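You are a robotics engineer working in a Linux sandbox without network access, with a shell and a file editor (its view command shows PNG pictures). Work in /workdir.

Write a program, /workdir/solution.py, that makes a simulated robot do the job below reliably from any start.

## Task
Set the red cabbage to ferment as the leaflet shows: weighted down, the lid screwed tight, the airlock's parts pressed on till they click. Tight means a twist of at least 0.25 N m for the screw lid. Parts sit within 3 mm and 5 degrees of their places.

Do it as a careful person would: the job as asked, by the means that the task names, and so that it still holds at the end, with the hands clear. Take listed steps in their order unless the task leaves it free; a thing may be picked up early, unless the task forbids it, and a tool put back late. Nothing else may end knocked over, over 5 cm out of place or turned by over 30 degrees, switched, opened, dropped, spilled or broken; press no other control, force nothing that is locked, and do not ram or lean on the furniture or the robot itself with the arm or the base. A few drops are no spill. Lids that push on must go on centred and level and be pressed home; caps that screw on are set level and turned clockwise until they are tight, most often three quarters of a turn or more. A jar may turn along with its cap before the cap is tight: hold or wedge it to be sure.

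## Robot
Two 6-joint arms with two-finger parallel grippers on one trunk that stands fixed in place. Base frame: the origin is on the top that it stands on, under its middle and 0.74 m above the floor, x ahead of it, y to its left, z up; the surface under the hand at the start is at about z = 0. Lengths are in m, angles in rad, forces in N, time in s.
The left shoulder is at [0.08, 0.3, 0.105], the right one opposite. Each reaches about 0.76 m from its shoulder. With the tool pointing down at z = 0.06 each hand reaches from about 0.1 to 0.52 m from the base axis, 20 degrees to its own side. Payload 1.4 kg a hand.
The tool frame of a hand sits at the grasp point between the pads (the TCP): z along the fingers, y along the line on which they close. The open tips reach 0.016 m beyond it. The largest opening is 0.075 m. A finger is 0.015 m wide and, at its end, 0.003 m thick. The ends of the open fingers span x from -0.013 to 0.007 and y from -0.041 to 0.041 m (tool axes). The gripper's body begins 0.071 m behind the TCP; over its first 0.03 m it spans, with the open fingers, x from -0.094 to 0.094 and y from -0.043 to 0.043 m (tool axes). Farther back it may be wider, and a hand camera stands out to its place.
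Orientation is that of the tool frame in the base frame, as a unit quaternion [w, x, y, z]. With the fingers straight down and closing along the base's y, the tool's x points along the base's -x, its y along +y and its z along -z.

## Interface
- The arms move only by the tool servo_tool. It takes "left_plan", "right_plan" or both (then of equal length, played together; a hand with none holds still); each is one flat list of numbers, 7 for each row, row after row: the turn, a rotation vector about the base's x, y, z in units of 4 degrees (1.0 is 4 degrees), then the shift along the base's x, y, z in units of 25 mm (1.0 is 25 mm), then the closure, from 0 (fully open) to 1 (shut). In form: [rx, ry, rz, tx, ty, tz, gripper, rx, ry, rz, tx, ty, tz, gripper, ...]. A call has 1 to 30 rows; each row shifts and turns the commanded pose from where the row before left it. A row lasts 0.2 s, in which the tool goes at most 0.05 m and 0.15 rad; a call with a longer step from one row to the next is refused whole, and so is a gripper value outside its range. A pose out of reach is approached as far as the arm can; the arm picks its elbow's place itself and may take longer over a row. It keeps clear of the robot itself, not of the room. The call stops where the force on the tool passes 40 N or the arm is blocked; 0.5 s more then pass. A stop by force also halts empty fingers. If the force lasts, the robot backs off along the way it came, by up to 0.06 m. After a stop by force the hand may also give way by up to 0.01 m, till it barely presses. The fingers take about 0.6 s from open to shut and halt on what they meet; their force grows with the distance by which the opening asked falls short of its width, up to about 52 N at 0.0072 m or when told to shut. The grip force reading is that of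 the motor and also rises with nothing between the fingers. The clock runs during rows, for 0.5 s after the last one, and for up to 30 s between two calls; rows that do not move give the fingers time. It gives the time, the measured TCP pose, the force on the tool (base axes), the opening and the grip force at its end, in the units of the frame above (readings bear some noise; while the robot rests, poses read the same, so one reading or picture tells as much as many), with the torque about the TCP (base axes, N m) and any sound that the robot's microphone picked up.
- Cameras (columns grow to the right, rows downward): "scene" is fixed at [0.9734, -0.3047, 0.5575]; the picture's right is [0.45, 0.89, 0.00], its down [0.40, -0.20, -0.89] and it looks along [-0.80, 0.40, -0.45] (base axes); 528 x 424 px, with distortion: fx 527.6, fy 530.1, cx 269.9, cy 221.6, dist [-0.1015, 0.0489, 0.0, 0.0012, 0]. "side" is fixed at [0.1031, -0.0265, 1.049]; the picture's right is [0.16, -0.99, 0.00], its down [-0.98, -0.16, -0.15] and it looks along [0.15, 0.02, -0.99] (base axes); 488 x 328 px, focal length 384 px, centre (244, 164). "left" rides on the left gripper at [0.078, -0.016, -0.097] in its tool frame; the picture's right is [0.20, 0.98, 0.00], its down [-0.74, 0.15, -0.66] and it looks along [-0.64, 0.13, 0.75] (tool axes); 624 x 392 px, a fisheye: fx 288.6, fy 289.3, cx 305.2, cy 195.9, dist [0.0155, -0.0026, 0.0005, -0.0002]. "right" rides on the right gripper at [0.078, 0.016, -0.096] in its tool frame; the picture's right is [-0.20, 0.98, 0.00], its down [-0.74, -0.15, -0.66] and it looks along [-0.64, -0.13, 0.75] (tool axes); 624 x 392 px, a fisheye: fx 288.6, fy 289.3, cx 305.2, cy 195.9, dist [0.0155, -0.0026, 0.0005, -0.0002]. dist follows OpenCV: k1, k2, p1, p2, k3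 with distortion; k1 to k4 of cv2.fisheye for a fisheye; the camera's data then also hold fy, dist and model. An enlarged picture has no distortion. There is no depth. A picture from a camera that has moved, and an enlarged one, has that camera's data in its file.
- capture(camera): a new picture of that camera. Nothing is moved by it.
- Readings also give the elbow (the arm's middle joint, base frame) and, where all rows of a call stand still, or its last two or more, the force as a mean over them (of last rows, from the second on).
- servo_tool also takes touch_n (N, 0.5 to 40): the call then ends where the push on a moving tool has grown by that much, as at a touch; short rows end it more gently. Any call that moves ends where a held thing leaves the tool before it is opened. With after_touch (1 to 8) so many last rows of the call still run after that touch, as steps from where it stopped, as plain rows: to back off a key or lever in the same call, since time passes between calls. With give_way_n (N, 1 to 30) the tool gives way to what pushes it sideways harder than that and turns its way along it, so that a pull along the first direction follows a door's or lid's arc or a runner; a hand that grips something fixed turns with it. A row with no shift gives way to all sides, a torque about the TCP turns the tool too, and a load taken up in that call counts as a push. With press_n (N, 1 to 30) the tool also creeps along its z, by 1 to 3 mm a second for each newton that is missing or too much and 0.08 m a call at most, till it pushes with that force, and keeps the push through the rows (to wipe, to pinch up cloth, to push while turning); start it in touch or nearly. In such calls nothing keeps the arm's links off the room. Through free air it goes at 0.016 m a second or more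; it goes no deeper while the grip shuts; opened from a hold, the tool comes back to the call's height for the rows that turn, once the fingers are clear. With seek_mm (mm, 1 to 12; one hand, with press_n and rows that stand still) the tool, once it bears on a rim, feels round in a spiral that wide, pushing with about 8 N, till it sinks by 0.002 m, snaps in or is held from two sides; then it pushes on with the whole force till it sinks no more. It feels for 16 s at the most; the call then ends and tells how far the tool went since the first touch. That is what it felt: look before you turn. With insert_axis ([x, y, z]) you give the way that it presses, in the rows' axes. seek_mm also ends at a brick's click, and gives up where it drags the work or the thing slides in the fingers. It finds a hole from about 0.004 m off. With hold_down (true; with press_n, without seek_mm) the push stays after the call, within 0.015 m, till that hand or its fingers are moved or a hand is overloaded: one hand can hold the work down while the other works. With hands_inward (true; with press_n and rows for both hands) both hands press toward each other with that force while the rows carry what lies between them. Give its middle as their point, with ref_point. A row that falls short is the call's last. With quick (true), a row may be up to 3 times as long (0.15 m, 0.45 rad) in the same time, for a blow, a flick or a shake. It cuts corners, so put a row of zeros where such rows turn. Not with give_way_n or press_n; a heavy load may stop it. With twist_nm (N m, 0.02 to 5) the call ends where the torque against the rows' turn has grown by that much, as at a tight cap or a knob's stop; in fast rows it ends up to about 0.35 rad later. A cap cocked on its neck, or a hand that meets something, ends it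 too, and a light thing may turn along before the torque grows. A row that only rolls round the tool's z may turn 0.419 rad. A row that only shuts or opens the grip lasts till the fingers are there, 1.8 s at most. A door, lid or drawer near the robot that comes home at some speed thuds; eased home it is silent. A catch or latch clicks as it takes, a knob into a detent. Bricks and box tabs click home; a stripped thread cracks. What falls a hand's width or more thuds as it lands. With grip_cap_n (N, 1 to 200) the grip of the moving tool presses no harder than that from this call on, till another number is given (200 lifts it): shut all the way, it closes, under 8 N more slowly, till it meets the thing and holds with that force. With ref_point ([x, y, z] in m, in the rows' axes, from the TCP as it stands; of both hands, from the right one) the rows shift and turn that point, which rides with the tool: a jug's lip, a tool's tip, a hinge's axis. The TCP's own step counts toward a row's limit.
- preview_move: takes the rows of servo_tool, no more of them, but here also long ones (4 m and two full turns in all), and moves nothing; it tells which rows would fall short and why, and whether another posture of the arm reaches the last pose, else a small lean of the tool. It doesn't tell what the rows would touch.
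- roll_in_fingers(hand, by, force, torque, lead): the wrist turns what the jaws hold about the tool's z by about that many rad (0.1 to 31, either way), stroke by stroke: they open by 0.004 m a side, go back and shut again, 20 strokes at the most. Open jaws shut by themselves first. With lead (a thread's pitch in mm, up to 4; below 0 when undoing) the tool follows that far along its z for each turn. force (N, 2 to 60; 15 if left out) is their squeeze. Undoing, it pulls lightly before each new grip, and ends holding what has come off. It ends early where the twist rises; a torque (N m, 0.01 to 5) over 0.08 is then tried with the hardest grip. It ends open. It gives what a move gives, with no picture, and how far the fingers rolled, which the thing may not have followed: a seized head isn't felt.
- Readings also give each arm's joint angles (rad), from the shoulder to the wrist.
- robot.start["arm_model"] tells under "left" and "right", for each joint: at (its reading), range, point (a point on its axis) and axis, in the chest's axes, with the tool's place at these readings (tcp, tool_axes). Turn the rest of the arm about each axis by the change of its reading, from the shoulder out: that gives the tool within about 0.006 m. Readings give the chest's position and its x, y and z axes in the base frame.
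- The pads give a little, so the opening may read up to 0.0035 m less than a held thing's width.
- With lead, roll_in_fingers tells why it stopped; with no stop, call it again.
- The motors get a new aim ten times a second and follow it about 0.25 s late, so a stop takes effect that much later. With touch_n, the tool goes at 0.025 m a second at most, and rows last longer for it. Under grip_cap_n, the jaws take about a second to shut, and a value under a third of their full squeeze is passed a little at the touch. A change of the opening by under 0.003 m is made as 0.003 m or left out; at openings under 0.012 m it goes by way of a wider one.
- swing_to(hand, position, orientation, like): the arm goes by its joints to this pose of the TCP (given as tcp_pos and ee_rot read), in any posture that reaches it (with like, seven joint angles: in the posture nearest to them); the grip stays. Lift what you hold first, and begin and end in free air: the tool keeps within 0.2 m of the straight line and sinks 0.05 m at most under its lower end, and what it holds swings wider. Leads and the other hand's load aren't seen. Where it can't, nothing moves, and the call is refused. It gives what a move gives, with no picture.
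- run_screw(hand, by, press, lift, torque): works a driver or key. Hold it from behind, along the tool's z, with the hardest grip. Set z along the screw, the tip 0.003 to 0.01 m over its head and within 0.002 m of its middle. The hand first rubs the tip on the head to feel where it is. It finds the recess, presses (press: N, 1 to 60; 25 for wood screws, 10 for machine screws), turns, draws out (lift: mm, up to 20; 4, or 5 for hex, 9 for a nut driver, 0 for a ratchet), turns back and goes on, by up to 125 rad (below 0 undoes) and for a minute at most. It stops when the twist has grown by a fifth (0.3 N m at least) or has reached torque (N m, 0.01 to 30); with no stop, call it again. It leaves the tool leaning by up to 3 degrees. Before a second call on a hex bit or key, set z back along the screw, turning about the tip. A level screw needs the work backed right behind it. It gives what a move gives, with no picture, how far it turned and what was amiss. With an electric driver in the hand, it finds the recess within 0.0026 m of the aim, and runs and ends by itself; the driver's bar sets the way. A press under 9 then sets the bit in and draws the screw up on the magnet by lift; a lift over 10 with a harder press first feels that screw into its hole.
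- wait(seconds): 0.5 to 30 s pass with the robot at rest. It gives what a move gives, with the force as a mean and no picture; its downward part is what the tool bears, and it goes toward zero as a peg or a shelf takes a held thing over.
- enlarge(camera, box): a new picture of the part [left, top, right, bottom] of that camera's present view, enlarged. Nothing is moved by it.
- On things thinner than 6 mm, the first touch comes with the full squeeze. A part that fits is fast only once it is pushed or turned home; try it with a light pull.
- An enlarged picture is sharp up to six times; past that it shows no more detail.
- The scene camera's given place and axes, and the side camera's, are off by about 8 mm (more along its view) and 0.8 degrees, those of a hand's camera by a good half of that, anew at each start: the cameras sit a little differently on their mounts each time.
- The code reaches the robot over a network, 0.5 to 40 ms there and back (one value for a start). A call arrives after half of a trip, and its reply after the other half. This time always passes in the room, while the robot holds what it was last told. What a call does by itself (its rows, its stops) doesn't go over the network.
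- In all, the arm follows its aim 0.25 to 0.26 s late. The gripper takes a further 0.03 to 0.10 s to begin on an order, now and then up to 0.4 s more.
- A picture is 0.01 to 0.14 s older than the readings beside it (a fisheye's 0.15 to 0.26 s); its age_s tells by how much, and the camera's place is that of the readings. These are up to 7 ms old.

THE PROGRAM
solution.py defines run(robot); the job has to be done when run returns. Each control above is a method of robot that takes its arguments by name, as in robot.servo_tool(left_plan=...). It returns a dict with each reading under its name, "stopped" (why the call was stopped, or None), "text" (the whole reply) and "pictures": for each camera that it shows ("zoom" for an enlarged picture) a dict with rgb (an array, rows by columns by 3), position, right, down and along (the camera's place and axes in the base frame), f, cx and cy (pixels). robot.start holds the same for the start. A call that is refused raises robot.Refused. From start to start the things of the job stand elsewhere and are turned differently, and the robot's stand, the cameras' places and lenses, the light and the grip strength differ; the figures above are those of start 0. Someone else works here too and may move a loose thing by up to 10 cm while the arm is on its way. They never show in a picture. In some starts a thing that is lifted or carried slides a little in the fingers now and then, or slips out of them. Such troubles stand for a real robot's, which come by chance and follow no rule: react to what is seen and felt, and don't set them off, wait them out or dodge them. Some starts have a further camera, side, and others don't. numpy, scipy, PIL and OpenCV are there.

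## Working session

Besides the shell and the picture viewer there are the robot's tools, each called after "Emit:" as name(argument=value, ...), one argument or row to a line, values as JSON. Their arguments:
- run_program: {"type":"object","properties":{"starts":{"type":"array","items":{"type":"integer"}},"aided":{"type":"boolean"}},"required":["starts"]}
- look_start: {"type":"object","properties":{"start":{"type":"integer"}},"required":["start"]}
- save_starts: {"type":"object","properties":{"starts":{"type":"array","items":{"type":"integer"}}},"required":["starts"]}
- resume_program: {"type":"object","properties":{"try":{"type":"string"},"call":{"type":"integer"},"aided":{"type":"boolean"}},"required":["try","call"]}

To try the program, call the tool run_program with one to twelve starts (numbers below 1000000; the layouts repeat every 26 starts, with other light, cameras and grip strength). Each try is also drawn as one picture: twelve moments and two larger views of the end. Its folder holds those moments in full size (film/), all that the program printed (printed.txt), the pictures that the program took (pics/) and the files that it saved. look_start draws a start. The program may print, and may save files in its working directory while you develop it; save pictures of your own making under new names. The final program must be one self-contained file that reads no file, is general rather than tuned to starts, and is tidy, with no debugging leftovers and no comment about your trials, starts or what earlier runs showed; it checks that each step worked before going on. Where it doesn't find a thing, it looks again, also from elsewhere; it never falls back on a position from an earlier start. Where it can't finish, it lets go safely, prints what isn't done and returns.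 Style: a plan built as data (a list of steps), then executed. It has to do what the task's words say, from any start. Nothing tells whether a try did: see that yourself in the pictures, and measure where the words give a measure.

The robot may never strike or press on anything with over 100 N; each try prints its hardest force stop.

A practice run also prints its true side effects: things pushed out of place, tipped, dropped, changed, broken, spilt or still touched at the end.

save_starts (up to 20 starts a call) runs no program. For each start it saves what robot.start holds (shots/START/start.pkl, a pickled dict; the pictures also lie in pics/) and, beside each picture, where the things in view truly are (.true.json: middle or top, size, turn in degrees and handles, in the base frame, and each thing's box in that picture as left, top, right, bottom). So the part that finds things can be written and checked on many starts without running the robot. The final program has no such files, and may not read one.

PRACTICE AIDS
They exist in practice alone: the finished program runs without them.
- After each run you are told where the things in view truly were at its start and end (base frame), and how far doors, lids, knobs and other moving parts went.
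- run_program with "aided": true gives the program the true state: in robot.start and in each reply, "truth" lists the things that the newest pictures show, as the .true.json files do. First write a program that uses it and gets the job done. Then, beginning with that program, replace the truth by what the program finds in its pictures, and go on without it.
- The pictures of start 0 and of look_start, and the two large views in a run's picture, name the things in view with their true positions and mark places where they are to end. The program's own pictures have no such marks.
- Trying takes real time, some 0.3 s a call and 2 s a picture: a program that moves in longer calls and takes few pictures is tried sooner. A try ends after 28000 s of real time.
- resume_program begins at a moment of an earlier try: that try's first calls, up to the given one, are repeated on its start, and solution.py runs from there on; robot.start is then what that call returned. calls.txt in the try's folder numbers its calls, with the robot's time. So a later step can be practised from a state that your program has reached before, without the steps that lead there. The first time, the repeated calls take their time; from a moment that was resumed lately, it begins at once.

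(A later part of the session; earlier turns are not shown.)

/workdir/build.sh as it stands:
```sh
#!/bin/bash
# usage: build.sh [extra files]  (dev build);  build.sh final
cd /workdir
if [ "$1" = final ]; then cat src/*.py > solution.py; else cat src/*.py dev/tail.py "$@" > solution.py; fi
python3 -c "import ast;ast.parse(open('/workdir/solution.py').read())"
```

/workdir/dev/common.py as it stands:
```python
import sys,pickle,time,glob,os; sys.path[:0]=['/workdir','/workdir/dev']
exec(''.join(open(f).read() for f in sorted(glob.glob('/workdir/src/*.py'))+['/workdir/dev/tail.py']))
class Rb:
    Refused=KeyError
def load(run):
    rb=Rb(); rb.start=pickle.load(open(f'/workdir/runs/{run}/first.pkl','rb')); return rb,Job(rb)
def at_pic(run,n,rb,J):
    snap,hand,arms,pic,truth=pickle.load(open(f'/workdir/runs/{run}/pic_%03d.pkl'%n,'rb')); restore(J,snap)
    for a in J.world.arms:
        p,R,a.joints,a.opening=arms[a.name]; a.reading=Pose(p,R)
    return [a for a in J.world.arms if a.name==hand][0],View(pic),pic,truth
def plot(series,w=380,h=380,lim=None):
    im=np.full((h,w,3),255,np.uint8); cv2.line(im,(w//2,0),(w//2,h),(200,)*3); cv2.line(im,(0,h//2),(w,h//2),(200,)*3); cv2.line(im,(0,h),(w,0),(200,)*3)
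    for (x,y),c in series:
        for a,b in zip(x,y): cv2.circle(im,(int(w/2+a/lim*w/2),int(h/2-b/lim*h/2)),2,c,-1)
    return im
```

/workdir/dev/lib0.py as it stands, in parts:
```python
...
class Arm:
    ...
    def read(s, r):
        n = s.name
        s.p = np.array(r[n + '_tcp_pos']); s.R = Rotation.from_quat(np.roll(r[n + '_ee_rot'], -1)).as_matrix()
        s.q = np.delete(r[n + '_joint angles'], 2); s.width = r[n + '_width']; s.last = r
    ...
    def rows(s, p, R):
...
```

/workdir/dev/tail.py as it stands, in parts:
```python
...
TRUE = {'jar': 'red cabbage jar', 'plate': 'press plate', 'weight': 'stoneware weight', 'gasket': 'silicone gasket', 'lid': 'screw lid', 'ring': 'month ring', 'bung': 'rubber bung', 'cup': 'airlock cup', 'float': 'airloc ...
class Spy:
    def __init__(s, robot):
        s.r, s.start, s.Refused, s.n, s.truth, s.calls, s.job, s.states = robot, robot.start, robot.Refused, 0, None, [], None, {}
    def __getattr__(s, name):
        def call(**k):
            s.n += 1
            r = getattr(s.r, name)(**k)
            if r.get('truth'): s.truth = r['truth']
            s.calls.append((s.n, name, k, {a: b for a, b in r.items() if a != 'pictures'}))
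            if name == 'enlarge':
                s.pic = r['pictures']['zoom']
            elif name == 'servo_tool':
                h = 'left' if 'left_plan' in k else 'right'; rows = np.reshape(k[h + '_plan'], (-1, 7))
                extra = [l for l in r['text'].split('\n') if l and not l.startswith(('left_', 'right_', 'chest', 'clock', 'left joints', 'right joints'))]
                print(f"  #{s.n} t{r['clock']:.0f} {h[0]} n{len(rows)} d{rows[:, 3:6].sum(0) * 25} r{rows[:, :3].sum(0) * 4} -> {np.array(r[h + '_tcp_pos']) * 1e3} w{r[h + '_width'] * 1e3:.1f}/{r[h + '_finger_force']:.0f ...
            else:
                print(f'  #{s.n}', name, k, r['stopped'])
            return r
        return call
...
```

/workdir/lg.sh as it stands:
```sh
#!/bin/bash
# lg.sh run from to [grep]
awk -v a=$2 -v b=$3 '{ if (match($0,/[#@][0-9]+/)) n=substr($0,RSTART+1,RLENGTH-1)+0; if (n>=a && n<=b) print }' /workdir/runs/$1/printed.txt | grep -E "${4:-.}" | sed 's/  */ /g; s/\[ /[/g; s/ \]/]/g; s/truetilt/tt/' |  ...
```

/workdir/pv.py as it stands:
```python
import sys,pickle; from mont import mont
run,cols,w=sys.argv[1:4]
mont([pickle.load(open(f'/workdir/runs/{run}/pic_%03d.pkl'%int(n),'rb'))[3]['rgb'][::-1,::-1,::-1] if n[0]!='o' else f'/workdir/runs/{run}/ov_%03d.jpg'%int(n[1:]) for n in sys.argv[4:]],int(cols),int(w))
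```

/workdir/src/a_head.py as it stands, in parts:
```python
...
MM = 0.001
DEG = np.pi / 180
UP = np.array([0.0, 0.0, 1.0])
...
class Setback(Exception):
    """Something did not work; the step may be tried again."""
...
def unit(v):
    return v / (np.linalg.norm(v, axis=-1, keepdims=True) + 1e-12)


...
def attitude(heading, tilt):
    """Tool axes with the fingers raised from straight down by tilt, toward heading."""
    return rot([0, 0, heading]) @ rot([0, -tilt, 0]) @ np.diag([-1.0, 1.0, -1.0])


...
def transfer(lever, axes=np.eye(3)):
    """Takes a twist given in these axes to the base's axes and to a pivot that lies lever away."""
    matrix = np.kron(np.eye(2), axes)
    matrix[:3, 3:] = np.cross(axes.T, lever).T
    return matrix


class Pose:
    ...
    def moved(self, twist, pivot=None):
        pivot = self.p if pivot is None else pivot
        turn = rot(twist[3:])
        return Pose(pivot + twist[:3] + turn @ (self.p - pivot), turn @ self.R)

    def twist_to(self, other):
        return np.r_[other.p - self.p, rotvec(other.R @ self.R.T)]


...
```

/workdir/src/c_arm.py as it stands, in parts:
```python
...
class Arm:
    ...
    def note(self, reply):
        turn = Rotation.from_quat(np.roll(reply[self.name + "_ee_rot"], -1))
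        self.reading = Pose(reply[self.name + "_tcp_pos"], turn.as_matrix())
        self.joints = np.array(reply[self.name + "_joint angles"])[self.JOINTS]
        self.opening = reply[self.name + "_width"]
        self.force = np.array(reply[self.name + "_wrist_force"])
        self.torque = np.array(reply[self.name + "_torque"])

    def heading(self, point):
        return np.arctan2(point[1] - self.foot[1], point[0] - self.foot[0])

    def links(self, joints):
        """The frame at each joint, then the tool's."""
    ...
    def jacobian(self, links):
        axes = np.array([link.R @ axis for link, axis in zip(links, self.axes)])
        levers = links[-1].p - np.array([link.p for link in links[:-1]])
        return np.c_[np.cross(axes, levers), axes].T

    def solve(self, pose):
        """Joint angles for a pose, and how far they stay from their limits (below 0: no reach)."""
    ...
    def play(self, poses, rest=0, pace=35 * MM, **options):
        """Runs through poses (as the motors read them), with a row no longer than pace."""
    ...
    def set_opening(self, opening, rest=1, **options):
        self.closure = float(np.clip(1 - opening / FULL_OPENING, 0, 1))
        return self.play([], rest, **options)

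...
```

```bash
cd /workdir; W=420 ./lg.sh 009_start0 181 232 | sed "s/'insert_axis': \[0, 0, -1\]//"
```

```text
 #182 wait {'seconds': 0.5} None
 #183 t236 r n1 d[0. 0. 8.] r[0. 0. 0.] -> [337.9 65.9 224.8] w36.2/41 F[-5.2 -5.3 -5.7] T[0.08, -0.04, -0.03] 
 #184 t241 l n21 d[-63.4 -145.2 34.1] r[-4.9 -11.7 -39.3] -> [190.5 184.5 247.4] w13.9/0 F[2.3 1.2 3.3] T[0.06, 0.06, -0.07] 
 #185 t242 l n1 d[0. 0. 0.] r[0. 0. 0.] -> [190.6 184.6 247.4] w75.1/0 F[0. 0.1 1.1] T[0.03, 0.07, -0.06] 
== screw after #185 lid cpu 1
 @186 l lid ok s0.68 x4 tw[0.9 -2.2 0.6][-0.3 -0.1 -0.8] at[348.9 72. 183.6] lean[-0.3 -0.1] err[11.8 3. 3.5] tt 0 yaw -54.0
 @186 l jar ok s0.43 x25 tw[0.7 0.6 6.8][-0.8 -0.1 0.] at[346.7 66.9 11.3] lean[0. 0.] err[10.7 0.9 -0.7] tt 0 yaw -90.0
 @187 r lid ok s0.67 x11 tw[-0. 0.5 0.5][-1.1 -0.2 0.] at[348.8 70.6 182.2] lean[0. -0.3] err[11.8 1.4 3.1] tt 0 yaw -54.0
 @187 r jar ok s0.52 x1 tw[0. -0.1 0.2][-0.3 0. -0.2] at[346.7 66.8 11.3] lean[0. 0.] err[10.7 0.8 -0.7] tt 0 yaw -90.0
 #188 t247 r n21 d[1.7 -8.6 -3.6] r[-0.3 -0.2 29.7] -> [340.6 56.5 220.] w36.2/41 F[-5.4 -5.7 -5.9] T[-0.03, -0.04, -0.07] 
 #189 t248 r n1 d[-2.1 2.9 0.1] r[0.1 -0.1 0.4] -> [339.9 59.1 219.7] w36.2/41 F[-6.1 -4.7 -5.7] T[0.02, -0.03, -0.06] 
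 #190 t249 r n1 d[-1.3 0.4 0.4] r[0. -0. 0.2] -> [338.2 59.5 219.3] w36.2/41 F[5.9 4.2 6.4] T[-0.1, 0.08, -0.05] 
 #191 t249 r n1 d[0.5 -0.1 0.8] r[0.1 -0.1 -0.1] -> [338.4 59.5 219.2] w36.2/40 F[-3.8 -3.8 -4.7] T[-0.01, -0.07, -0.08] 
 @192 l lid ok s0.64 x7 tw[0.3 2.5 2.6][0.3 0.6 -0.1] at[348.5 64.9 179.2] lean[-0.2 -0.5] err[10.4 2.7 4.1] tt 1 yaw -25.0
 @192 l jar ok s0.42 x4 tw[-0. -0.7 2.][-0.3 -0.1 -0.1] at[346.4 65.9 11.2] lean[0. 0.] err[10.4 -0.1 -0.8] tt 0 yaw -90.0
 @193 r lid ok s0.63 x3 tw[0. 0.1 0.1][-0.4 -0.1 -0.1] at[348. 64.9 179.5] lean[-0.2 -0.7] err[10. 2.6 4.4] tt 1 yaw -25.0
 @193 r jar ok s0.63 x6 tw[2.5 0.2 1.2][-0.4 0.2 0.3] at[346.1 66. 11.2] lean[0. 0.] err[10.1 -0. -0.8] tt 0 yaw -90.0
 #194 t251 r n1 d[-2.7 1.8 -0.6] r[-0.1 0.1 0.4] -> [335.2 61.7 219.4] w36.2/42 F[-1.9 -3.5 -4.3] T[0.04, -0.02, -0.03] 
 #195 t252 r n6 d[0. 0. -15.] r[0. 0. 0.] -> [335.2 62.9 208.7] w36.2/41 F[3.5 2.5 8.1] T[-0.33, 0.16, -0.07] 
 #196 t254 r n5 d[0. 0. 0.] r[0. 0. 0.] -> [335.4 63.2 207.4] w36.2/40 F[5.6 2.4 11.] T[-0.22, 0.67, 0.03] {'press_n': 8, } 
 @197 l lid MISS s0.65 x34 tw[-1. 1.5 -0.3][0.2 -0.6 -1.5] at[346.3 68.3 167.] lean[-0.7 -1.4] err[11.1 2.8 1.9] tt 0 yaw -24.0
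 @197 l jar MISS s0.46 x33 tw[-0. 0.9 0.4][0.9 0.3 0.6] at[346.1 66. 11.2] lean[0. 0.] err[10.1 1. -0.8] tt 0 yaw -90.0
 @198 r lid ok s0.64 x17 tw[0. 0. -0.4][1.2 0.1 0.] at[345.6 68.4 167.3] lean[-0.5 -1.2] err[10.4 2.9 2.2] tt 0 yaw -24.0
 @198 r jar ok s0.58 x5 tw[1.3 0.2 -1.3][-0.1 -0.2 0.1] at[345.9 65.8 11.2] lean[0. 0.] err[9.9 0.8 -0.8] tt 0 yaw -90.0
 #199 t258 r n13 d[-0.4 3. 1.9] r[0.8 -0.9 -60.] -> [333.8 64.5 207.1] w36.2/40 F[-5. -7.6 14.] T[0.12, 0.27, 0.12] {'press_n': 8, , 'twist_nm': 0.45} 
 @200 l lid ok s0.69 x4 tw[-0.3 2.9 -1.1][1.6 -0.5 -2.2] at[346.1 67.2 167.7] lean[0.6 0.2] err[10.3 2.3 3.6] tt 0 yaw -81.0
 @200 l jar ok s0.47 x11 tw[0.5 1.9 0.7][0.1 0.2 0.6] at[348. 64.9 11.4] lean[0. 0.] err[12. -0.1 -0.6] tt 0 yaw -90.0
 #201 t260 r n1 d[0. 0. 0.] r[0. 0. 0.] -> [333.6 63.2 209.2] w57.4/0 F[2.8 2.6 3.4] T[0.0, 0.0, -0.03] 
 #202 t263 r n13 d[3.1 -1.7 -0.8] r[-0.9 0.7 60.1] -> [342.6 74.7 203.7] w57.4/0 F[-4.3 -2.6 -0.5] T[0.1, 0.1, -0.1] 
 #203 t264 r n4 d[-5.2 -15.1 2.8] r[-1.1 1.1 0.5] -> [337.5 61.6 204.2] w57.4/0 F[5. 6.8 7.5] T[0.08, 0.05, -0.12] 
 #204 t265 r n1 d[0. -2.1 2.] r[0.1 -0.1 -0.2] -> [336.3 57.9 204.3] w57.1/0 F[5.1 6. 5.8] T[0.13, 0.08, -0.04] 
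 #205 t266 r n1 d[1.3 1.6 1.9] r[0.3 -0.3 0.] -> [334.6 52.8 204.3] w57.4/0 F[-0.6 2. 3.9] T[0.03, -0.06, -0.05] 
 #206 t267 r n3 d[3. 6.8 1.8] r[1.6 -0.4 -1.4] -> [334. 54.7 204.7] w57.1/0 F[3.7 3.7 7.8] T[-0.06, -0.09, 0.03] 
 #207 t268 r n2 d[3.6 4.8 1.4] r[1.1 -0.5 -0.6] -> [337.3 58.5 204.8] w57.4/0 F[-0.6 -0.8 1.4] T[-0.04, 0.06, 0.06] 
 #208 t268 r n1 d[0.2 1.1 1.4] r[0.2 -0.2 0.1] -> [338.2 61.1 205.8] w57.4/0 F[-5.2 -5.8 -5.5] T[0.03, 0.03, 0.08] 
 #209 t270 r n2 d[0. 0. 0.] r[0. 0. 0.] -> [337.4 60.6 204.8] w36.5/40 F[-4.1 -5. 0.3] T[0.09, -0.05, 0.09] {'grip_cap_n': 45} 
 #210 t273 r n13 d[-2.2 2.4 0.9] r[0.9 -0.8 -60.1] -> [334.5 63.3 204.5] w36.2/41 F[-6.8 -8.8 13.4] T[0.14, 0.05, 0.14] {'press_n': 8, , 'twist_nm': 0.45} 
 @211 l lid ok s0.68 x7 tw[0.7 2.6 -2.3][0.6 0. -1.6] at[347.3 67.5 167.6] lean[0.9 0.4] err[10.6 1.7 2.5] tt 0 yaw -79.0
 @211 l jar ok s0.48 x5 tw[0.2 1.1 -1.5][0. 0.1 0.3] at[348.1 64.9 11.6] lean[0. 0.] err[12.1 -1.1 -0.4] tt 0 yaw -90.0
 #212 t275 r n1 d[0. 0. 0.] r[0. 0. 0.] -> [334.2 62.1 207.1] w57.4/0 F[2.2 4.7 6.3] T[0.0, 0.06, 0.01] 
 #213 t278 r n13 d[4. -1.6 -0.8] r[-0.8 0.8 60.1] -> [342.5 67.3 202.9] w57.4/0 F[-4.6 -5.5 3.3] T[0.07, 0.19, -0.06] 
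 #214 t280 r n3 d[-4.5 -9.4 0.8] r[-0.6 0.7 1.8] -> [342.4 66. 203.4] w57.4/0 F[3.4 7. 8.4] T[0.01, 0.2, -0.16] 
 #215 t281 r n3 d[-4.5 -7.5 0.3] r[-1.5 0.9 -1.2] -> [340.2 61.2 203.4] w57.1/0 F[5.3 5.8 5.5] T[0.11, 0.16, -0.03] 
 #216 t282 r n1 d[-2.3 -3.1 0.1] r[-0.1 0.1 -0.] -> [338.2 56.7 203.8] w57.1/0 F[1. 1.9 1.5] T[0.14, 0.07, -0.02] 
 #217 t282 r n1 d[-0.2 1.5 -0.3] r[0. -0. 0.1] -> [336.3 54.9 203.3] w57.1/0 F[-2.9 -2.6 0.2] T[0.09, 0.08, -0.03] 
 #218 t283 r n1 d[1.7 3.2 0.2] r[0.2 -0.1 0.1] -> [335.6 55.8 203.] w57.4/0 F[-4.7 -4.7 0.6] T[0.06, -0.11, -0.01] 
 #219 t284 r n1 d[2.4 2.4 0.6] r[0.2 -0.2 -0.] -> [336.2 56. 203.] w57.1/0 F[-4. -4.7 2.1] T[0.08, -0.09, 0.0] 
 #220 t286 r n2 d[0. 0. 0.] r[0. 0. 0.] -> [337.2 55.7 203.2] w37.1/41 F[1.4 0.8 9.5] T[-0.19, -0.06, 0.01] {'grip_cap_n': 45} 
 #221 t289 r n13 d[-2.7 2.1 0.8] r[0.8 -0.8 -60.1] -> [334.2 59.1 205.4] w37.1/41 F[-4.6 -1.1 12.9] T[-0.65, -0.16, 0.19] {'press_n': 8, , 'twist_nm': 0.45} 
 @222 l lid ok s0.66 x13 tw[4.3 0.4 0.6][-0.5 0.1 -0.5] at[349.7 67. 168.] lean[1.4 -0.3] err[10.3 1.9 1.9] tt 1 yaw -70.0
 @222 l jar ok s0.50 x3 tw[-0.2 0.9 0.6][0.2 -0.1 -0.3] at[349.2 64.1 11.7] lean[0. 0.] err[11.2 -2.9 -1.3] tt 1 yaw -93.0
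 #223 t290 r n1 d[0. 0. 0.] r[0. 0. 0.] -> [335.4 67.2 206.4] w56.8/0 F[-5. 1. 9.7] T[-0.17, -0.03, 0.07] 
 #224 t293 r n13 d[-0.7 -5.7 -0.7] r[-0.8 0.7 60.2] -> [333.9 54. 202.3] w56.8/0 F[-5.9 -3.3 5.8] T[0.03, -0.02, -0.18] 
 #225 t294 r n2 d[5.8 -1.4 2.3] r[0.7 0.7 1.2] -> [335.3 52.1 203.] w56.8/0 F[-6.5 -3.2 2.6] T[0.02, -0.21, -0.12] 
 #226 t295 r n3 d[4.2 1. 1.4] r[-0. -0.8 -1.6] -> [335.4 52.3 203.2] w56.8/0 F[-6.9 -5.7 3.1] T[0.12, -0.13, 0.08] 
 #227 t296 r n3 d[4.1 0.8 1.2] r[0.1 -0.9 -1.4] -> [336.3 52.7 203.4] w56.5/0 F[-7.3 -4.5 2.5] T[0.13, -0.06, 0.11] 
 #228 t297 r n1 d[3.4 0.2 1.1] r[0.2 -0.2 -0.3] -> [337.1 52.6 203.6] w56.5/0 F[-8.8 -4.4 2.4] T[0.1, -0.1, 0.1] 
 #229 t298 r n1 d[2.6 0.3 0.9] r[0.2 -0.2 -0.2] -> [342.8 52.1 203.8] w56.8/0 F[-7.4 -2.3 0.] T[-0.04, -0.04, 0.04] 
 #230 t299 r n1 d[-3.2 0.9 0.8] r[0. -0. 0.4] -> [343.6 51.9 203.5] w56.8/0 F[2.2 1.9 9.] T[0.01, -0.07, 0.01] 
 #231 t300 r n2 d[0. 0. 0.] r[0. 0. 0.] -> [341. 52.3 203.8] w36.0/41 F[-5.2 -0.1 4.6] T[0.01, -0.26, 0.03] {'grip_cap_n': 45} 
 #232 t304 r n13 d[-6.6 3.7 0.9] r[0.8 -0.8 -60.1] -> [339.8 66.7 207.] w36.0/41 F[-7.5 -1.6 9.8] T[-0.34, 0.0, 0.22] {'press_n': 8, , 'twist_nm': 0.45} 
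```

View /workdir/runs/009_start0/film.png

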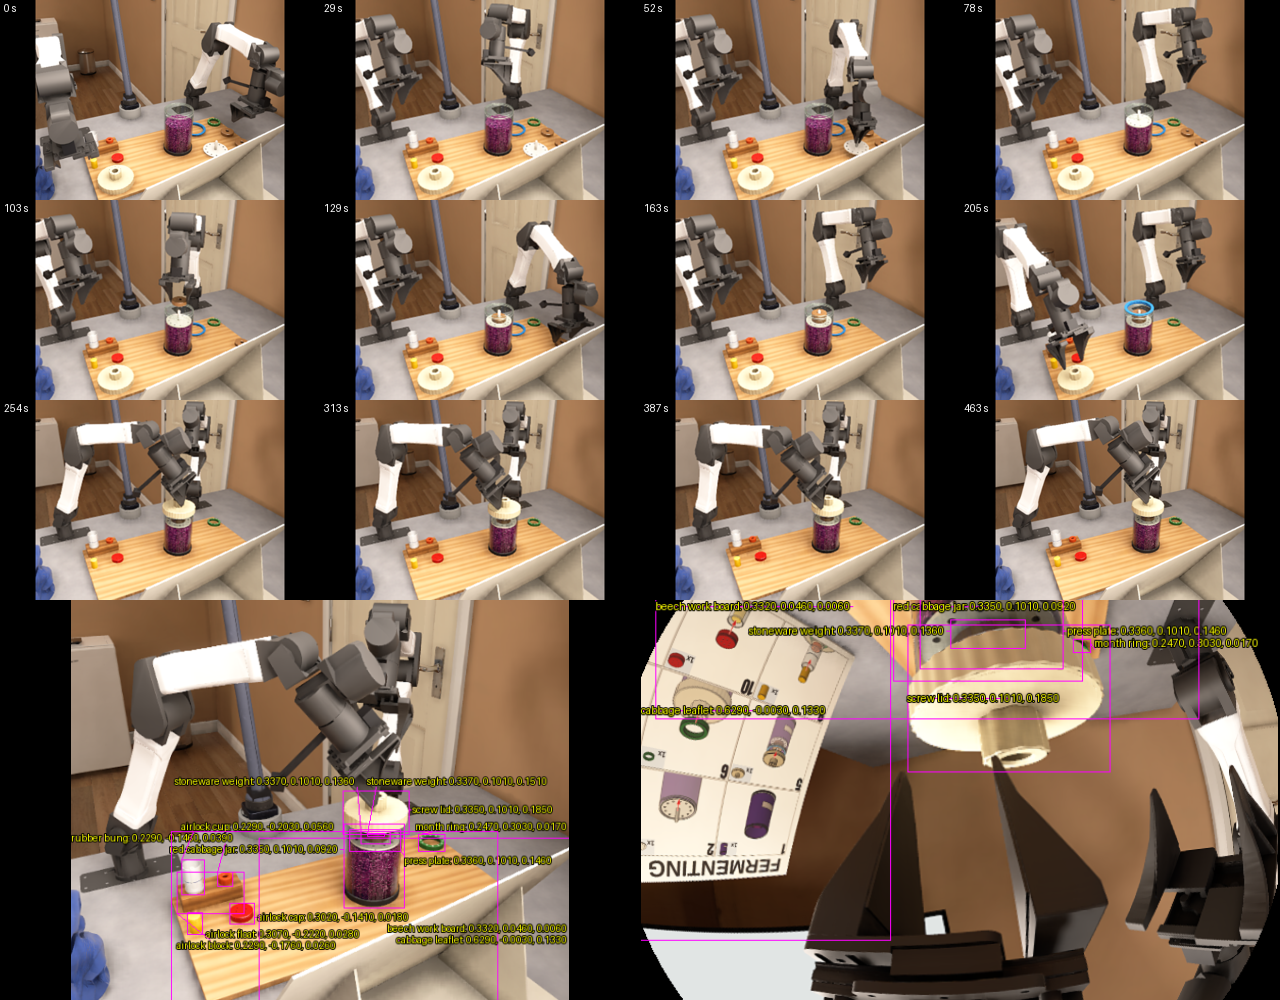

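```bash
cd /workdir && python3 pv.py 009_start0 3 624 o186 o192 o193 o200 o211 o222; ./lg.sh 009_start0 232 300 '@|twist' | cut -c1-200
```

```text
 #232 t304 r n13 d[-6.6 3.7 0.9] r[0.8 -0.8 -60.1] -> [339.8 66.7 207.] w36.0/41 F[-7.5 -1.6 9.8] T[-0.34, 0.0, 0.22] {'press_n': 8, 'insert_axis': [0, 0, -1], 'twist_nm': 0.45} 
 @233 l lid ok s0.65 x8 tw[2.9 -0.1 0.5][0.5 0.6 -1.7] at[357.7 77.3 169.] lean[2.3 -1.3] err[9.6 1.8 1.9] tt 3 yaw -84.0
 @233 l jar MISS s0.39 x44 tw[13.1 1.6 1.1][0.1 0. -0.1] at[349. 64. 11.7] lean[0. 0.] err[3. -14. -2.3] tt 3 yaw -109.0
 #243 t320 r n13 d[-9.7 5.2 1.] r[0.8 -0.8 -60.1] -> [336.1 53.7 204.2] w0.0/0 F[-6.3 -8.9 13.] T[0.0, 0.02, 0.08] {'press_n': 8, 'insert_axis': [0, 0, -1], 'twist_nm': 0.45} 
 @244 l lid MISS s0.21 x17 tw[-0.7 -4.4 0.1][3.6 1. -8.9] at[356.7 63.3 166.8] lean[-1.9 -0.5] err[11. -18.9 1.6] tt 0 yaw -42.0
 @244 l jar MISS s0.35 x46 tw[17.9 1.3 -3.][-0.1 0.2 0.6] at[349. 64. 11.7] lean[0. 0.] err[4. -17. -0.3] tt 0 yaw -110.0
 #254 t340 r n13 d[-8.2 4.6 1.] r[0.8 -0.9 -60.1] -> [328.8 40.6 197.8] w0.0/0 F[0.2 -5.9 9.] T[0.03, -0.05, 0.1] {'press_n': 8, 'insert_axis': [0, 0, -1], 'twist_nm': 0.45} 
 @255 l lid MISS s0.22 x9 tw[-3.2 1.4 -6.3][3.7 0.9 0.2] at[346.4 51.7 160.1] lean[2.7 -3.4] err[2.4 -29.6 -8.1] tt 14 yaw -55.0
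 @255 l jar MISS s0.41 x63 tw[26.4 2.5 -7.3][-0.1 0. 0.1] at[349. 64. 11.7] lean[0. 0.] err[2. -26. -0.3] tt 0 yaw -99.0
 #265 t357 r n13 d[-12.8 3.8 1.] r[0.8 -0.8 -60.2] -> [307.3 61.8 203.3] w0.0/36 F[-2.2 -4.8 8.5] T[0.08, 0.0, 0.08] {'press_n': 8, 'insert_axis': [0, 0, -1], 'twist_nm': 0.45} 
 @266 l lid MISS s0.13 x1 tw[-1.8 -1.3 -0.9][2.5 -0.1 -0.2] at[325. 77.9 167.4] lean[2.2 -10.4] err[-8.1 -26.1 1.9] tt 0 yaw -127.0
 @266 l jar MISS s0.20 x41 tw[23. 2.7 -3.5][-0.4 -0.2 -0.5] at[349. 64. 11.7] lean[0. 0.] err[15. -36. -0.3] tt 0 yaw -107.0
 #275 t374 r n13 d[-10.2 5.9 1.3] r[0.8 -0.8 -60.1] -> [330.6 52.4 199.5] w0.6/0 F[-7.5 -8.5 10.9] T[0.05, 0.03, 0.1] {'press_n': 8, 'insert_axis': [0, 0, -1], 'twist_nm': 0.45} 
 @276 l lid MISS s0.14 x2 tw[0.3 -0.7 -3.4][3.1 1.5 0.5] at[351.4 61.4 161.9] lean[-2.7 0.7] err[18.4 -34.3 -7.3] tt 13 yaw -88.0
 @276 l jar MISS s0.30 x56 tw[29.1 -0.1 -5.7][-0.4 -0.2 -0.5] at[349. 64. 11.7] lean[0. 0.] err[14. -36. -0.3] tt 0 yaw -107.0
 #286 t393 r n13 d[-9.2 6.4 1.4] r[0.8 -0.9 -60.1] -> [338.1 47.1 202.1] w0.0/40 F[-2.8 -2.4 11.1] T[0.09, -0.04, 0.12] {'press_n': 8, 'insert_axis': [0, 0, -1], 'twist_nm': 0.45} 
 @287 l lid MISS s0.25 x10 tw[-4.1 -5.9 -0.8][11.4 -5.3 -7.] at[353.9 58.4 163.9] lean[5.7 -4.8] err[21.1 -43.4 -1.4] tt 0 yaw -135.0
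 @287 l jar MISS s0.26 x44 tw[28.4 0.9 -12.8][0.3 -0. -0.4] at[349. 64. 11.7] lean[0. 0.] err[14. -36. -0.3] tt 0 yaw -106.0
 #297 t409 r n13 d[-8.7 5.8 1.3] r[0.8 -0.9 -60.1] -> [337.6 49.4 203.1] w0.0/18 F[-1.7 -6. 10.4] T[0.02, -0.03, 0.08] {'press_n': 8, 'insert_axis': [0, 0, -1], 'twist_nm': 0.45} 
 @298 l lid MISS s0.14 x7 tw[-6.2 -6.1 -7.2][5.9 0.4 -1.6] at[356.1 59.2 165.] lean[1.2 -1.5] err[21.6 -41.4 0.9] tt 0 yaw -153.0
 @298 l jar ok s0.21 x22 tw[21.9 3.6 7.1][-0. -0.1 -0.4] at[366.5 79.3 11.3] lean[0. 0.] err[31.5 -20.7 -0.7] tt 0 yaw -106.0
```

View /workdir/pics/m.png

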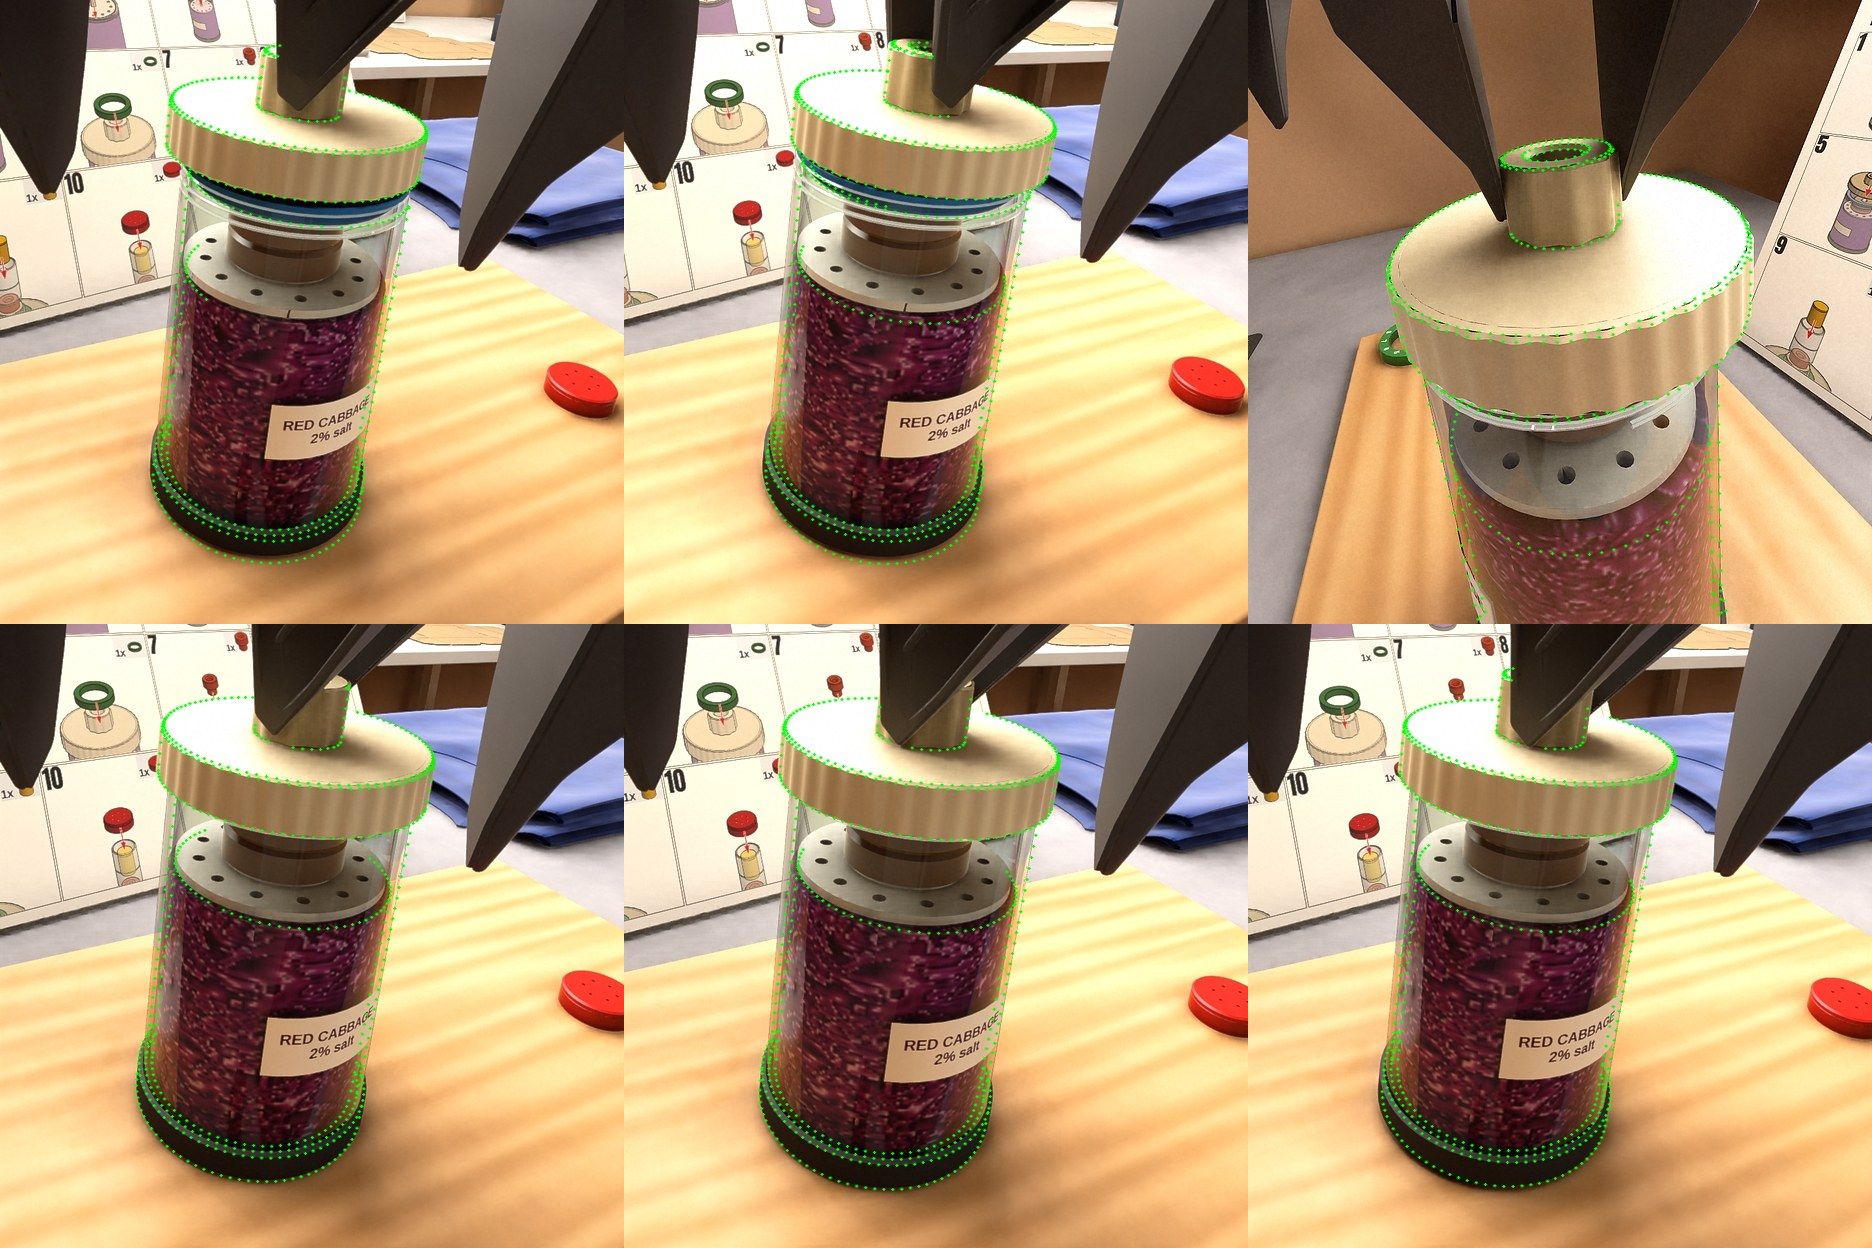

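```bash
cd /workdir && cat > dev/s5.py <<'EOF'
exec(open('/workdir/dev/common.py').read())
np.set_printoptions(precision=3,suppress=True,linewidth=200)
rb,J=load('008_start0'); A={a.name:a for a in J.world.arms}; cmd={h:a.reading for h,a in A.items()}; D=[]
C=pickle.load(open('runs/008_start0/calls.pkl','rb'))
for branch in (C[:186],C[:181]+pickle.load(open('runs/009_start0/calls.pkl','rb'))[:32]):
  for a in A.values(): a.note(rb.start); cmd[a.name]=a.reading
  for n,name,k,r in branch:
    if name!='servo_tool': continue
    h='left' if 'left_plan' in k else 'right'; a=A[h]; rows=np.reshape(k[h+'_plan'],(-1,7))
    for t in np.c_[rows[:,3:6]*.025,rows[:,:3]*4*DEG]: cmd[h]=cmd[h].moved(t)
    a.note(r); q=a.solve(a.reading)[0]; d=a.solve(cmd[h])[0]-q; tau=-a.jacobian(a.links(q)).T@np.r_[a.force,a.torque]
    if n<186 and len(branch)==186: D.append((h,d,tau))
    if (n>=179 and len(branch)==186) or n>193: print(n,h[0],'dq',d,'tau',tau.round(2),'cmd-meas',((cmd[h].p-a.reading.p)*1e3).round(1))
for h in A:
    d=np.array([x[1] for x in D if x[0]==h]); t=np.array([x[2] for x in D if x[0]==h])
    for j in range(6):
        k,b=np.polyfit(d[:,j],t[:,j],1); print(h,j,'k %.1f b %.2f res %.3f sd dq %.4f'%(k,b,np.std(t[:,j]-k*d[:,j]-b),d[:,j].std()))
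print(C[182][3]['text'])
EOF
export OMP_NUM_THREADS=1 OPENBLAS_NUM_THREADS=1; python3 dev/s5.py
```

```text
179 r dq [-0.     0.003  0.004 -0.01  -0.    -0.009] tau [-0.97  3.11  3.02  1.41  0.16 -0.17] cmd-meas [ 1.5  1.4 -1.6]
180 r dq [-0.     0.011 -0.003 -0.012  0.    -0.007] tau [-0.1   2.65  1.43 -0.11 -0.13 -0.05] cmd-meas [ 2.8  3.1 -2.6]
181 r dq [ 0.     0.01   0.001 -0.015  0.    -0.007] tau [-0.49  1.65 -1.24 -2.41  0.04 -0.1 ] cmd-meas [ 2.8  3.3 -3.4]
182 r dq [ 0.001  0.015  0.01  -0.009 -0.002 -0.001] tau [ 0.21  7.01  4.85  0.87 -0.08  0.04] cmd-meas [ 0.6  2.  -9. ]
183 r dq [ 0.001  0.024  0.009 -0.004 -0.002 -0.001] tau [ 0.09  8.82  5.54  0.41  0.03 -0.09] cmd-meas [  0.5   1.8 -13.6]
185 r dq [ 0.001  0.031  0.006 -0.003 -0.003 -0.003] tau [-0.18  1.16  1.67  1.06  0.06  0.  ] cmd-meas [  0.9   2.5 -15.4]
186 r dq [ 0.     0.001  0.002  0.005 -0.003 -0.001] tau [ 0.17 -1.53 -2.74 -2.16 -0.1   0.04] cmd-meas [-1.3 -0.6 -1.6]
194 r dq [ 0.002  0.002 -0.008  0.01  -0.006 -0.008] tau [ 0.31 -1.38 -1.82 -1.22 -0.2  -0.09] cmd-meas [-1.7  0.2  1. ]
195 r dq [ 0.001  0.003  0.004  0.007 -0.003 -0.005] tau [ 0.65  2.73  2.89  1.33 -0.14  0.03] cmd-meas [-1.7 -1.  -3.3]
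196 r dq [ 0.002  0.01  -0.014  0.025 -0.002 -0.016] tau [ 1.34  3.62  3.81  1.64  0.09 -0.1 ] cmd-meas [-1.9 -1.3 -2. ]
199 r dq [ 0.001  0.043 -0.077  0.071  0.002  0.026] tau [ 0.14  6.97  3.34 -0.73 -0.31  0.19] cmd-meas [-0.8  0.5  0.2]
201 r dq [-0.     0.05  -0.081  0.071 -0.005  0.017] tau [ 0.34  1.09  1.65  1.13 -0.21 -0.08] cmd-meas [-0.6  1.8 -1.9]
202 r dq [ 0.001  0.023 -0.074  0.12   0.012 -0.034] tau [-0.78  0.26 -0.85 -1.09  0.39 -0.32] cmd-meas [ -6.5 -11.4   2.7]
203 r dq [ 0.     0.017 -0.073  0.121  0.022 -0.014] tau [0.04 2.45 3.77 2.6  0.22 0.06] cmd-meas [ -6.5 -13.4   5. ]
204 r dq [-0.     0.017 -0.075  0.113  0.021 -0.008] tau [0.21 1.76 3.13 2.33 0.17 0.11] cmd-meas [ -5.3 -11.8   6.9]
205 r dq [ 0.002  0.015 -0.068  0.074  0.016 -0.001] tau [-0.71  1.62  1.5   0.65  0.35 -0.04] cmd-meas [-2.3 -5.1  8.8]
206 r dq [ 0.002  0.018 -0.069  0.048  0.015  0.012] tau [0.27 2.83 3.36 1.89 0.02 0.23] cmd-meas [ 1.3 -0.1 10.3]
207 r dq [ 0.002  0.021 -0.077  0.05   0.012  0.01 ] tau [-0.05  0.63  0.25 -0.16  0.09 -0.  ] cmd-meas [ 1.5  0.9 11.6]
208 r dq [ 0.001  0.015 -0.07   0.05   0.01   0.008] tau [-0.34 -1.6  -2.97 -2.25  0.06 -0.16] cmd-meas [ 0.9 -0.6 12. ]
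209 r dq [ 0.001  0.019 -0.079  0.054  0.012  0.005] tau [-0.18  0.88 -0.74 -1.3   0.15 -0.06] cmd-meas [ 1.7 -0.1 13. ]
210 r dq [-0.     0.056 -0.146  0.115  0.018  0.026] tau [-0.19  7.    3.01 -1.02 -0.37  0.26] cmd-meas [ 2.4 -0.4 14.2]
212 r dq [-0.003  0.061 -0.145  0.112  0.006  0.02 ] tau [-0.5   2.17  2.85  1.71  0.04 -0.15] cmd-meas [ 2.7  0.8 11.6]
213 r dq [-0.001  0.048 -0.15   0.149  0.006 -0.036] tau [-0.08  2.09  0.01 -1.27  0.32 -0.33] cmd-meas [-1.6 -6.  15. ]
left 0 k 6.9 b -0.06 res 0.182 sd dq 0.0030
left 1 k 31.0 b 0.13 res 0.725 sd dq 0.0039
left 2 k 94.8 b -0.02 res 1.301 sd dq 0.0040
left 3 k -31.8 b -0.01 res 0.952 sd dq 0.0062
left 4 k 3.5 b 0.04 res 0.103 sd dq 0.0063
left 5 k 4.7 b -0.00 res 0.044 sd dq 0.0075
right 0 k 10.7 b -0.04 res 0.304 sd dq 0.0011
right 1 k 151.6 b 0.52 res 1.760 sd dq 0.0092
right 2 k 173.9 b 0.19 res 1.757 sd dq 0.0054
right 3 k -48.4 b -0.20 res 1.192 sd dq 0.0073
right 4 k 1.1 b -0.02 res 0.115 sd dq 0.0037
right 5 k 5.2 b -0.00 res 0.054 sd dq 0.0072
clock: 237.2
left_tcp_pos: [0.2533, 0.3293, 0.214]
left_ee_rot: [0.198, 0.02, 0.98, 0.009]
left_wrist_force: [0.0, -0.3, 0.2]
left_torque: [0.03, 0.01, 0.08]
left_width: 0.0139
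left_finger_force: 0.0
left_joint angles: [-0.15, -0.415, 0.0, 1.792, 1.367, 1.522, -0.182]
left_elbow: [-0.025, 0.2871, 0.347]
right_tcp_pos: [0.3369, 0.0637, 0.2061]
right_ee_rot: [0.286, -0.423, 0.849, 0.132]
right_wrist_force: [-3.8, -5.2, 19.3]
right_torque: [-0.12, 0.29, -0.03]
right_width: 0.0362
right_finger_force: 40.7
right_joint angles: [0.929, 0.333, 0.0, 1.196, 0.972, 1.592, -0.003]
right_elbow: [0.1241, -0.215, 0.3547]
right joints allow a turn about the tool's z of: [2.094, -2.094]
chest position: [-0.0001, -0.0001, 0.105]
chest axes: [[1.0, 0.0, 0.0002], [0.0, 1.0, 0.0001], [-0.0002, -0.0001, 1.0]]
```

```bash
cd /workdir && sed -i "s/print(f\"  #{s.n} t{r\['clock'\]:.0f} /print(f\"  #{s.n} t{r['clock']:.0f}\/{time.time() - T0:.0f} /; s/^class Spy:/T0 = time.time()\nclass Spy:/" dev/tail.py && cat > dev/x.py <<'EOF'
def experiment(job, spy):
    w=job.world; L,R=w.arms
    R.set_opening(0)
    p=np.array([0.36,-0.06,0.06]); A=attitude(R.heading(p)-0.0,38*DEG)
    R.play([R.reading+0.05*UP,Pose(p+0.1*UP,A),Pose(p,A)],rest=4)
    R.play([Pose(p-0.03*UP,A)],pace=8*MM,rest=2)
    R.play([R.reading+-0.008*UP],pace=2*MM,rest=2)
    K=np.array([80,80,80,10,10,10.])
    cur=np.zeros(6); q=R.solve(R.reading)[0]; J=R.jacobian(R.links(q)); lever=R.reading.R@[0.007,0,0.013]
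    Jp=(transfer(lever)@J)[:3]
    def to(dq,rest=3):
        nonlocal cur
        n=int(np.abs(dq-cur).max()/0.04)+2; P=[R.links(q+cur+(dq-cur)*k/n)[-1] for k in range(n+1)]; poses=[R.reading]
        for a,b in zip(P,P[1:]): poses.append(poses[-1].moved(a.twist_to(b)))
        r=R.play(poses[1:],rest=rest); cur=dq
        print('DQ',np.round(q+dq-R.solve(R.reading)[0],4).tolist(),'moved',np.round(R.solve(R.reading)[0]-q,4).tolist())
        if r['stopped']: raise Setback('stop')
    out=unit((p-R.foot)*[1,1,0])
    for F in (-5*UP,-10*UP,-15*UP):
        to(Jp.T@F/K)
    R.play([],rest=4); 
    for F in (-15*UP+5*out,-15*UP,-15*UP-5*out,-15*UP,-15*UP+4*np.cross(UP,out),-20*UP,-10*UP,-5*UP,0*UP):
        to(Jp.T@F/K)
    R.play([R.reading+0.02*UP],pace=8*MM,rest=2)
EOF
./build.sh dev/x.py
```

```text
(no output)
```

Emit:
run_program(
  starts=[0],
  aided=true,
)

```text
start 0: the program ran to its end; ended at 15 s after 7 calls; force stops 1, the hardest at 49 N; side effects: kraut board is still touched; picture: runs/010_start0/film.png
truly, at the start (base frame, m): red cabbage jar middle [0.336, 0.066, 0.092], turned -90.0 degrees; press plate middle [0.411, 0.181, 0.034], turned -90.0 degrees; stoneware weight middle [0.428, 0.289, 0.02], turned -90.0 degrees; stoneware weight middle [0.343, 0.289, 0.02], turned -90.0 degrees; silicone gasket middle [0.261, 0.181, 0.017], turned -90.0 degrees; month ring middle [0.251, 0.291, 0.017], turned -90.0 degrees; airlock float middle [0.311, -0.234, 0.028], turned -90.0 degrees; screw lid middle [0.406, -0.188, 0.034], turned -90.0 degrees; rubber bung middle [0.232, -0.158, 0.039], turned -90.0 degrees; airlock cup middle [0.232, -0.215, 0.056], turned -90.0 degrees; airlock cap middle [0.306, -0.153, 0.018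], turned -90.0 degrees; blue t-shirt middle [0.299, -0.478, 0.044], its own corners (two of the hem, then the upper outer ends) [[0.308, -0.572, 0.003], [0.281, -0.468, 0.002], [0.428, -0.559, 0.012], [0.24, -0.547, 0.001]], the middle of its top edge [0.332, -0.368, 0.005], 12% lying open; airlock block middle [0.232, -0.188, 0.026], turned -90.0 degrees; beech work board middle [0.336, 0.034, 0.006], turned -90.0 degrees; folded blue t-shirt middle [0.617, -0.461, 0.009], turned -1.0 degrees; folded blue t-shirt middle [0.622, -0.478, 0.029], turned 1.0 degrees
truly, at the end (base frame, m): red cabbage jar middle [0.336, 0.066, 0.092], turned -90.0 degrees; press plate middle [0.411, 0.181, 0.034], turned -90.0 degrees; stoneware weight middle [0.428, 0.289, 0.02], turned -90.0 degrees; stoneware weight middle [0.343, 0.289, 0.02], turned -90.0 degrees; silicone gasket middle [0.261, 0.181, 0.017], turned -90.0 degrees; month ring middle [0.251, 0.291, 0.017], turned -90.0 degrees; airlock float middle [0.312, -0.234, 0.028], turned -90.0 degrees; screw lid middle [0.406, -0.188, 0.034], turned -90.0 degrees; rubber bung middle [0.232, -0.158, 0.039], turned -90.0 degrees; airlock cup middle [0.232, -0.215, 0.056], turned -90.0 degrees; airlock cap middle [0.306, -0.153, 0.018], turned -90.0 degrees; beech work board middle [0.336, 0.034, 0.006], turned -90.0 degrees; airlock block middle [0.232, -0.188, 0.026], turned -90.0 degrees; cabbage leaflet middle [0.629, -0.003, 0.133], turned -83.0 degrees; blue t-shirt middle [0.299, -0.478, 0.044], its own corners (two of the hem, then the upper outer ends) [[0.308, -0.572, 0.003], [0.281, -0.468, 0.002], [0.428, -0.559, 0.012], [0.24, -0.547, 0.001]], the middle of its top edge [0.332, -0.368, 0.005], 12% lying open
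  #1 t1/1 r n1 d[0. 0. 0.] r[0. 0. 0.] -> [ 399.1 -296.8  130.8] w0.0/36 F[1.  1.1 0.8] T[0.04, 0.0, 0.0]   
  #2 t2/2 r n18 d[-39.1 236.8 -70.8] r[ 12.2 -36.4  37.6] -> [ 399.8 -296.4  154.9] w0.0/36 F[-6.8 -0.3 -3.5] T[-0.01, -0.03, 0.05]   ['right hand out of reach, approached as far as the arm can: row 2 (row 2: joint 4 at its end (1 is at the shoulder); short by 0.026 m and 0.0 rad)']
  #3 t9/6 r n30 d[ -34.1  202.6 -107.1] r[ 10.3 -30.8  32.2] -> [363.2 -93.5  47.9] w0.0/35 F[ 0.1 -1.1  2. ] T[-0.02, 0.08, 0.05]   
  #4 t11/10 r n7 d[ -5.7  33.8 -17.8] r[ 1.7 -5.1  5.4] -> [358.6 -59.3  30.2] w0.0/36 F[ 0.5 -0.9  3.8] T[0.0, 0.09, -0.02]   
  #5 t12/15 r n7 d[ 0.  0. -8.] r[0. 0. 0.] -> [364.8 -54.4  28.9] w0.0/35 F[-2.3 -2.7 11.2] T[-0.02, 0.14, -0.01]   
  #6 t14/21 r n6 d[-17.7 -14.3 -21.8] r[-3.8  4.7  0. ] -> [363.7 -55.4  22.5] w0.0/36 F[-6.6 -6.  27.1] T[0.04, -0.03, 0.01]   
DQ [0.0003, 0.0153, 0.0012, 0.0889, 0.0002, 0.0] moved [-0.0003, 0.0081, 0.0201, -0.0281, -0.0002, -0.0002]
  #7 t15/25 r n6 d[-18.9 -15.3 -19.2] r[-3.8  4.7  0. ] -> [366.3 -52.   28.4] w0.0/0 F[-6.9 -7.  15.6] T[-0.06, 0.03, -0.01]  stopped in row 4 (right hand): the force on the tool passed its limit at 49 N (the readings are from after the stop); the commanded pose is now the measured one ['stops so far: 1, the hardest at 49 N', 'stopped in row 4 (right hand): the force on the tool passed its limit at 49 N (the readings are from after the stop); the commanded pose is now the measured one']
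DQ [0.0, 0.0475, 0.0271, 0.1587, 0.0058, 0.0003] moved [-0.0, -0.0007, 0.0155, -0.0371, -0.0058, -0.0007]
Traceback (most recent call last):
  File "solution.py", line 1322, in run
    try: experiment(job, spy)
         ~~~~~~~~~~^^^^^^^^^^
  File "solution.py", line 1345, in experiment
    to(Jp.T@F/K)
    ~~^^^^^^^^^^
  File "solution.py", line 1342, in to
    if r['stopped']: raise Setback('stop')
                     ^^^^^^^^^^^^^^^^^^^^^
<run_path>.Setback: stop
Traceback (most recent call last):
  File "solution.py", line 1322, in run
    try: experiment(job, spy)
         ~~~~~~~~~~^^^^^^^^^^
  File "solution.py", line 1345, in experiment
    to(Jp.T@F/K)
    ~~^^^^^^^^^^
  File "solution.py", line 1342, in to
    if r['stopped']: raise Setback('stop')
                     ^^^^^^^^^^^^^^^^^^^^^
<run_path>.Setback: stop
```

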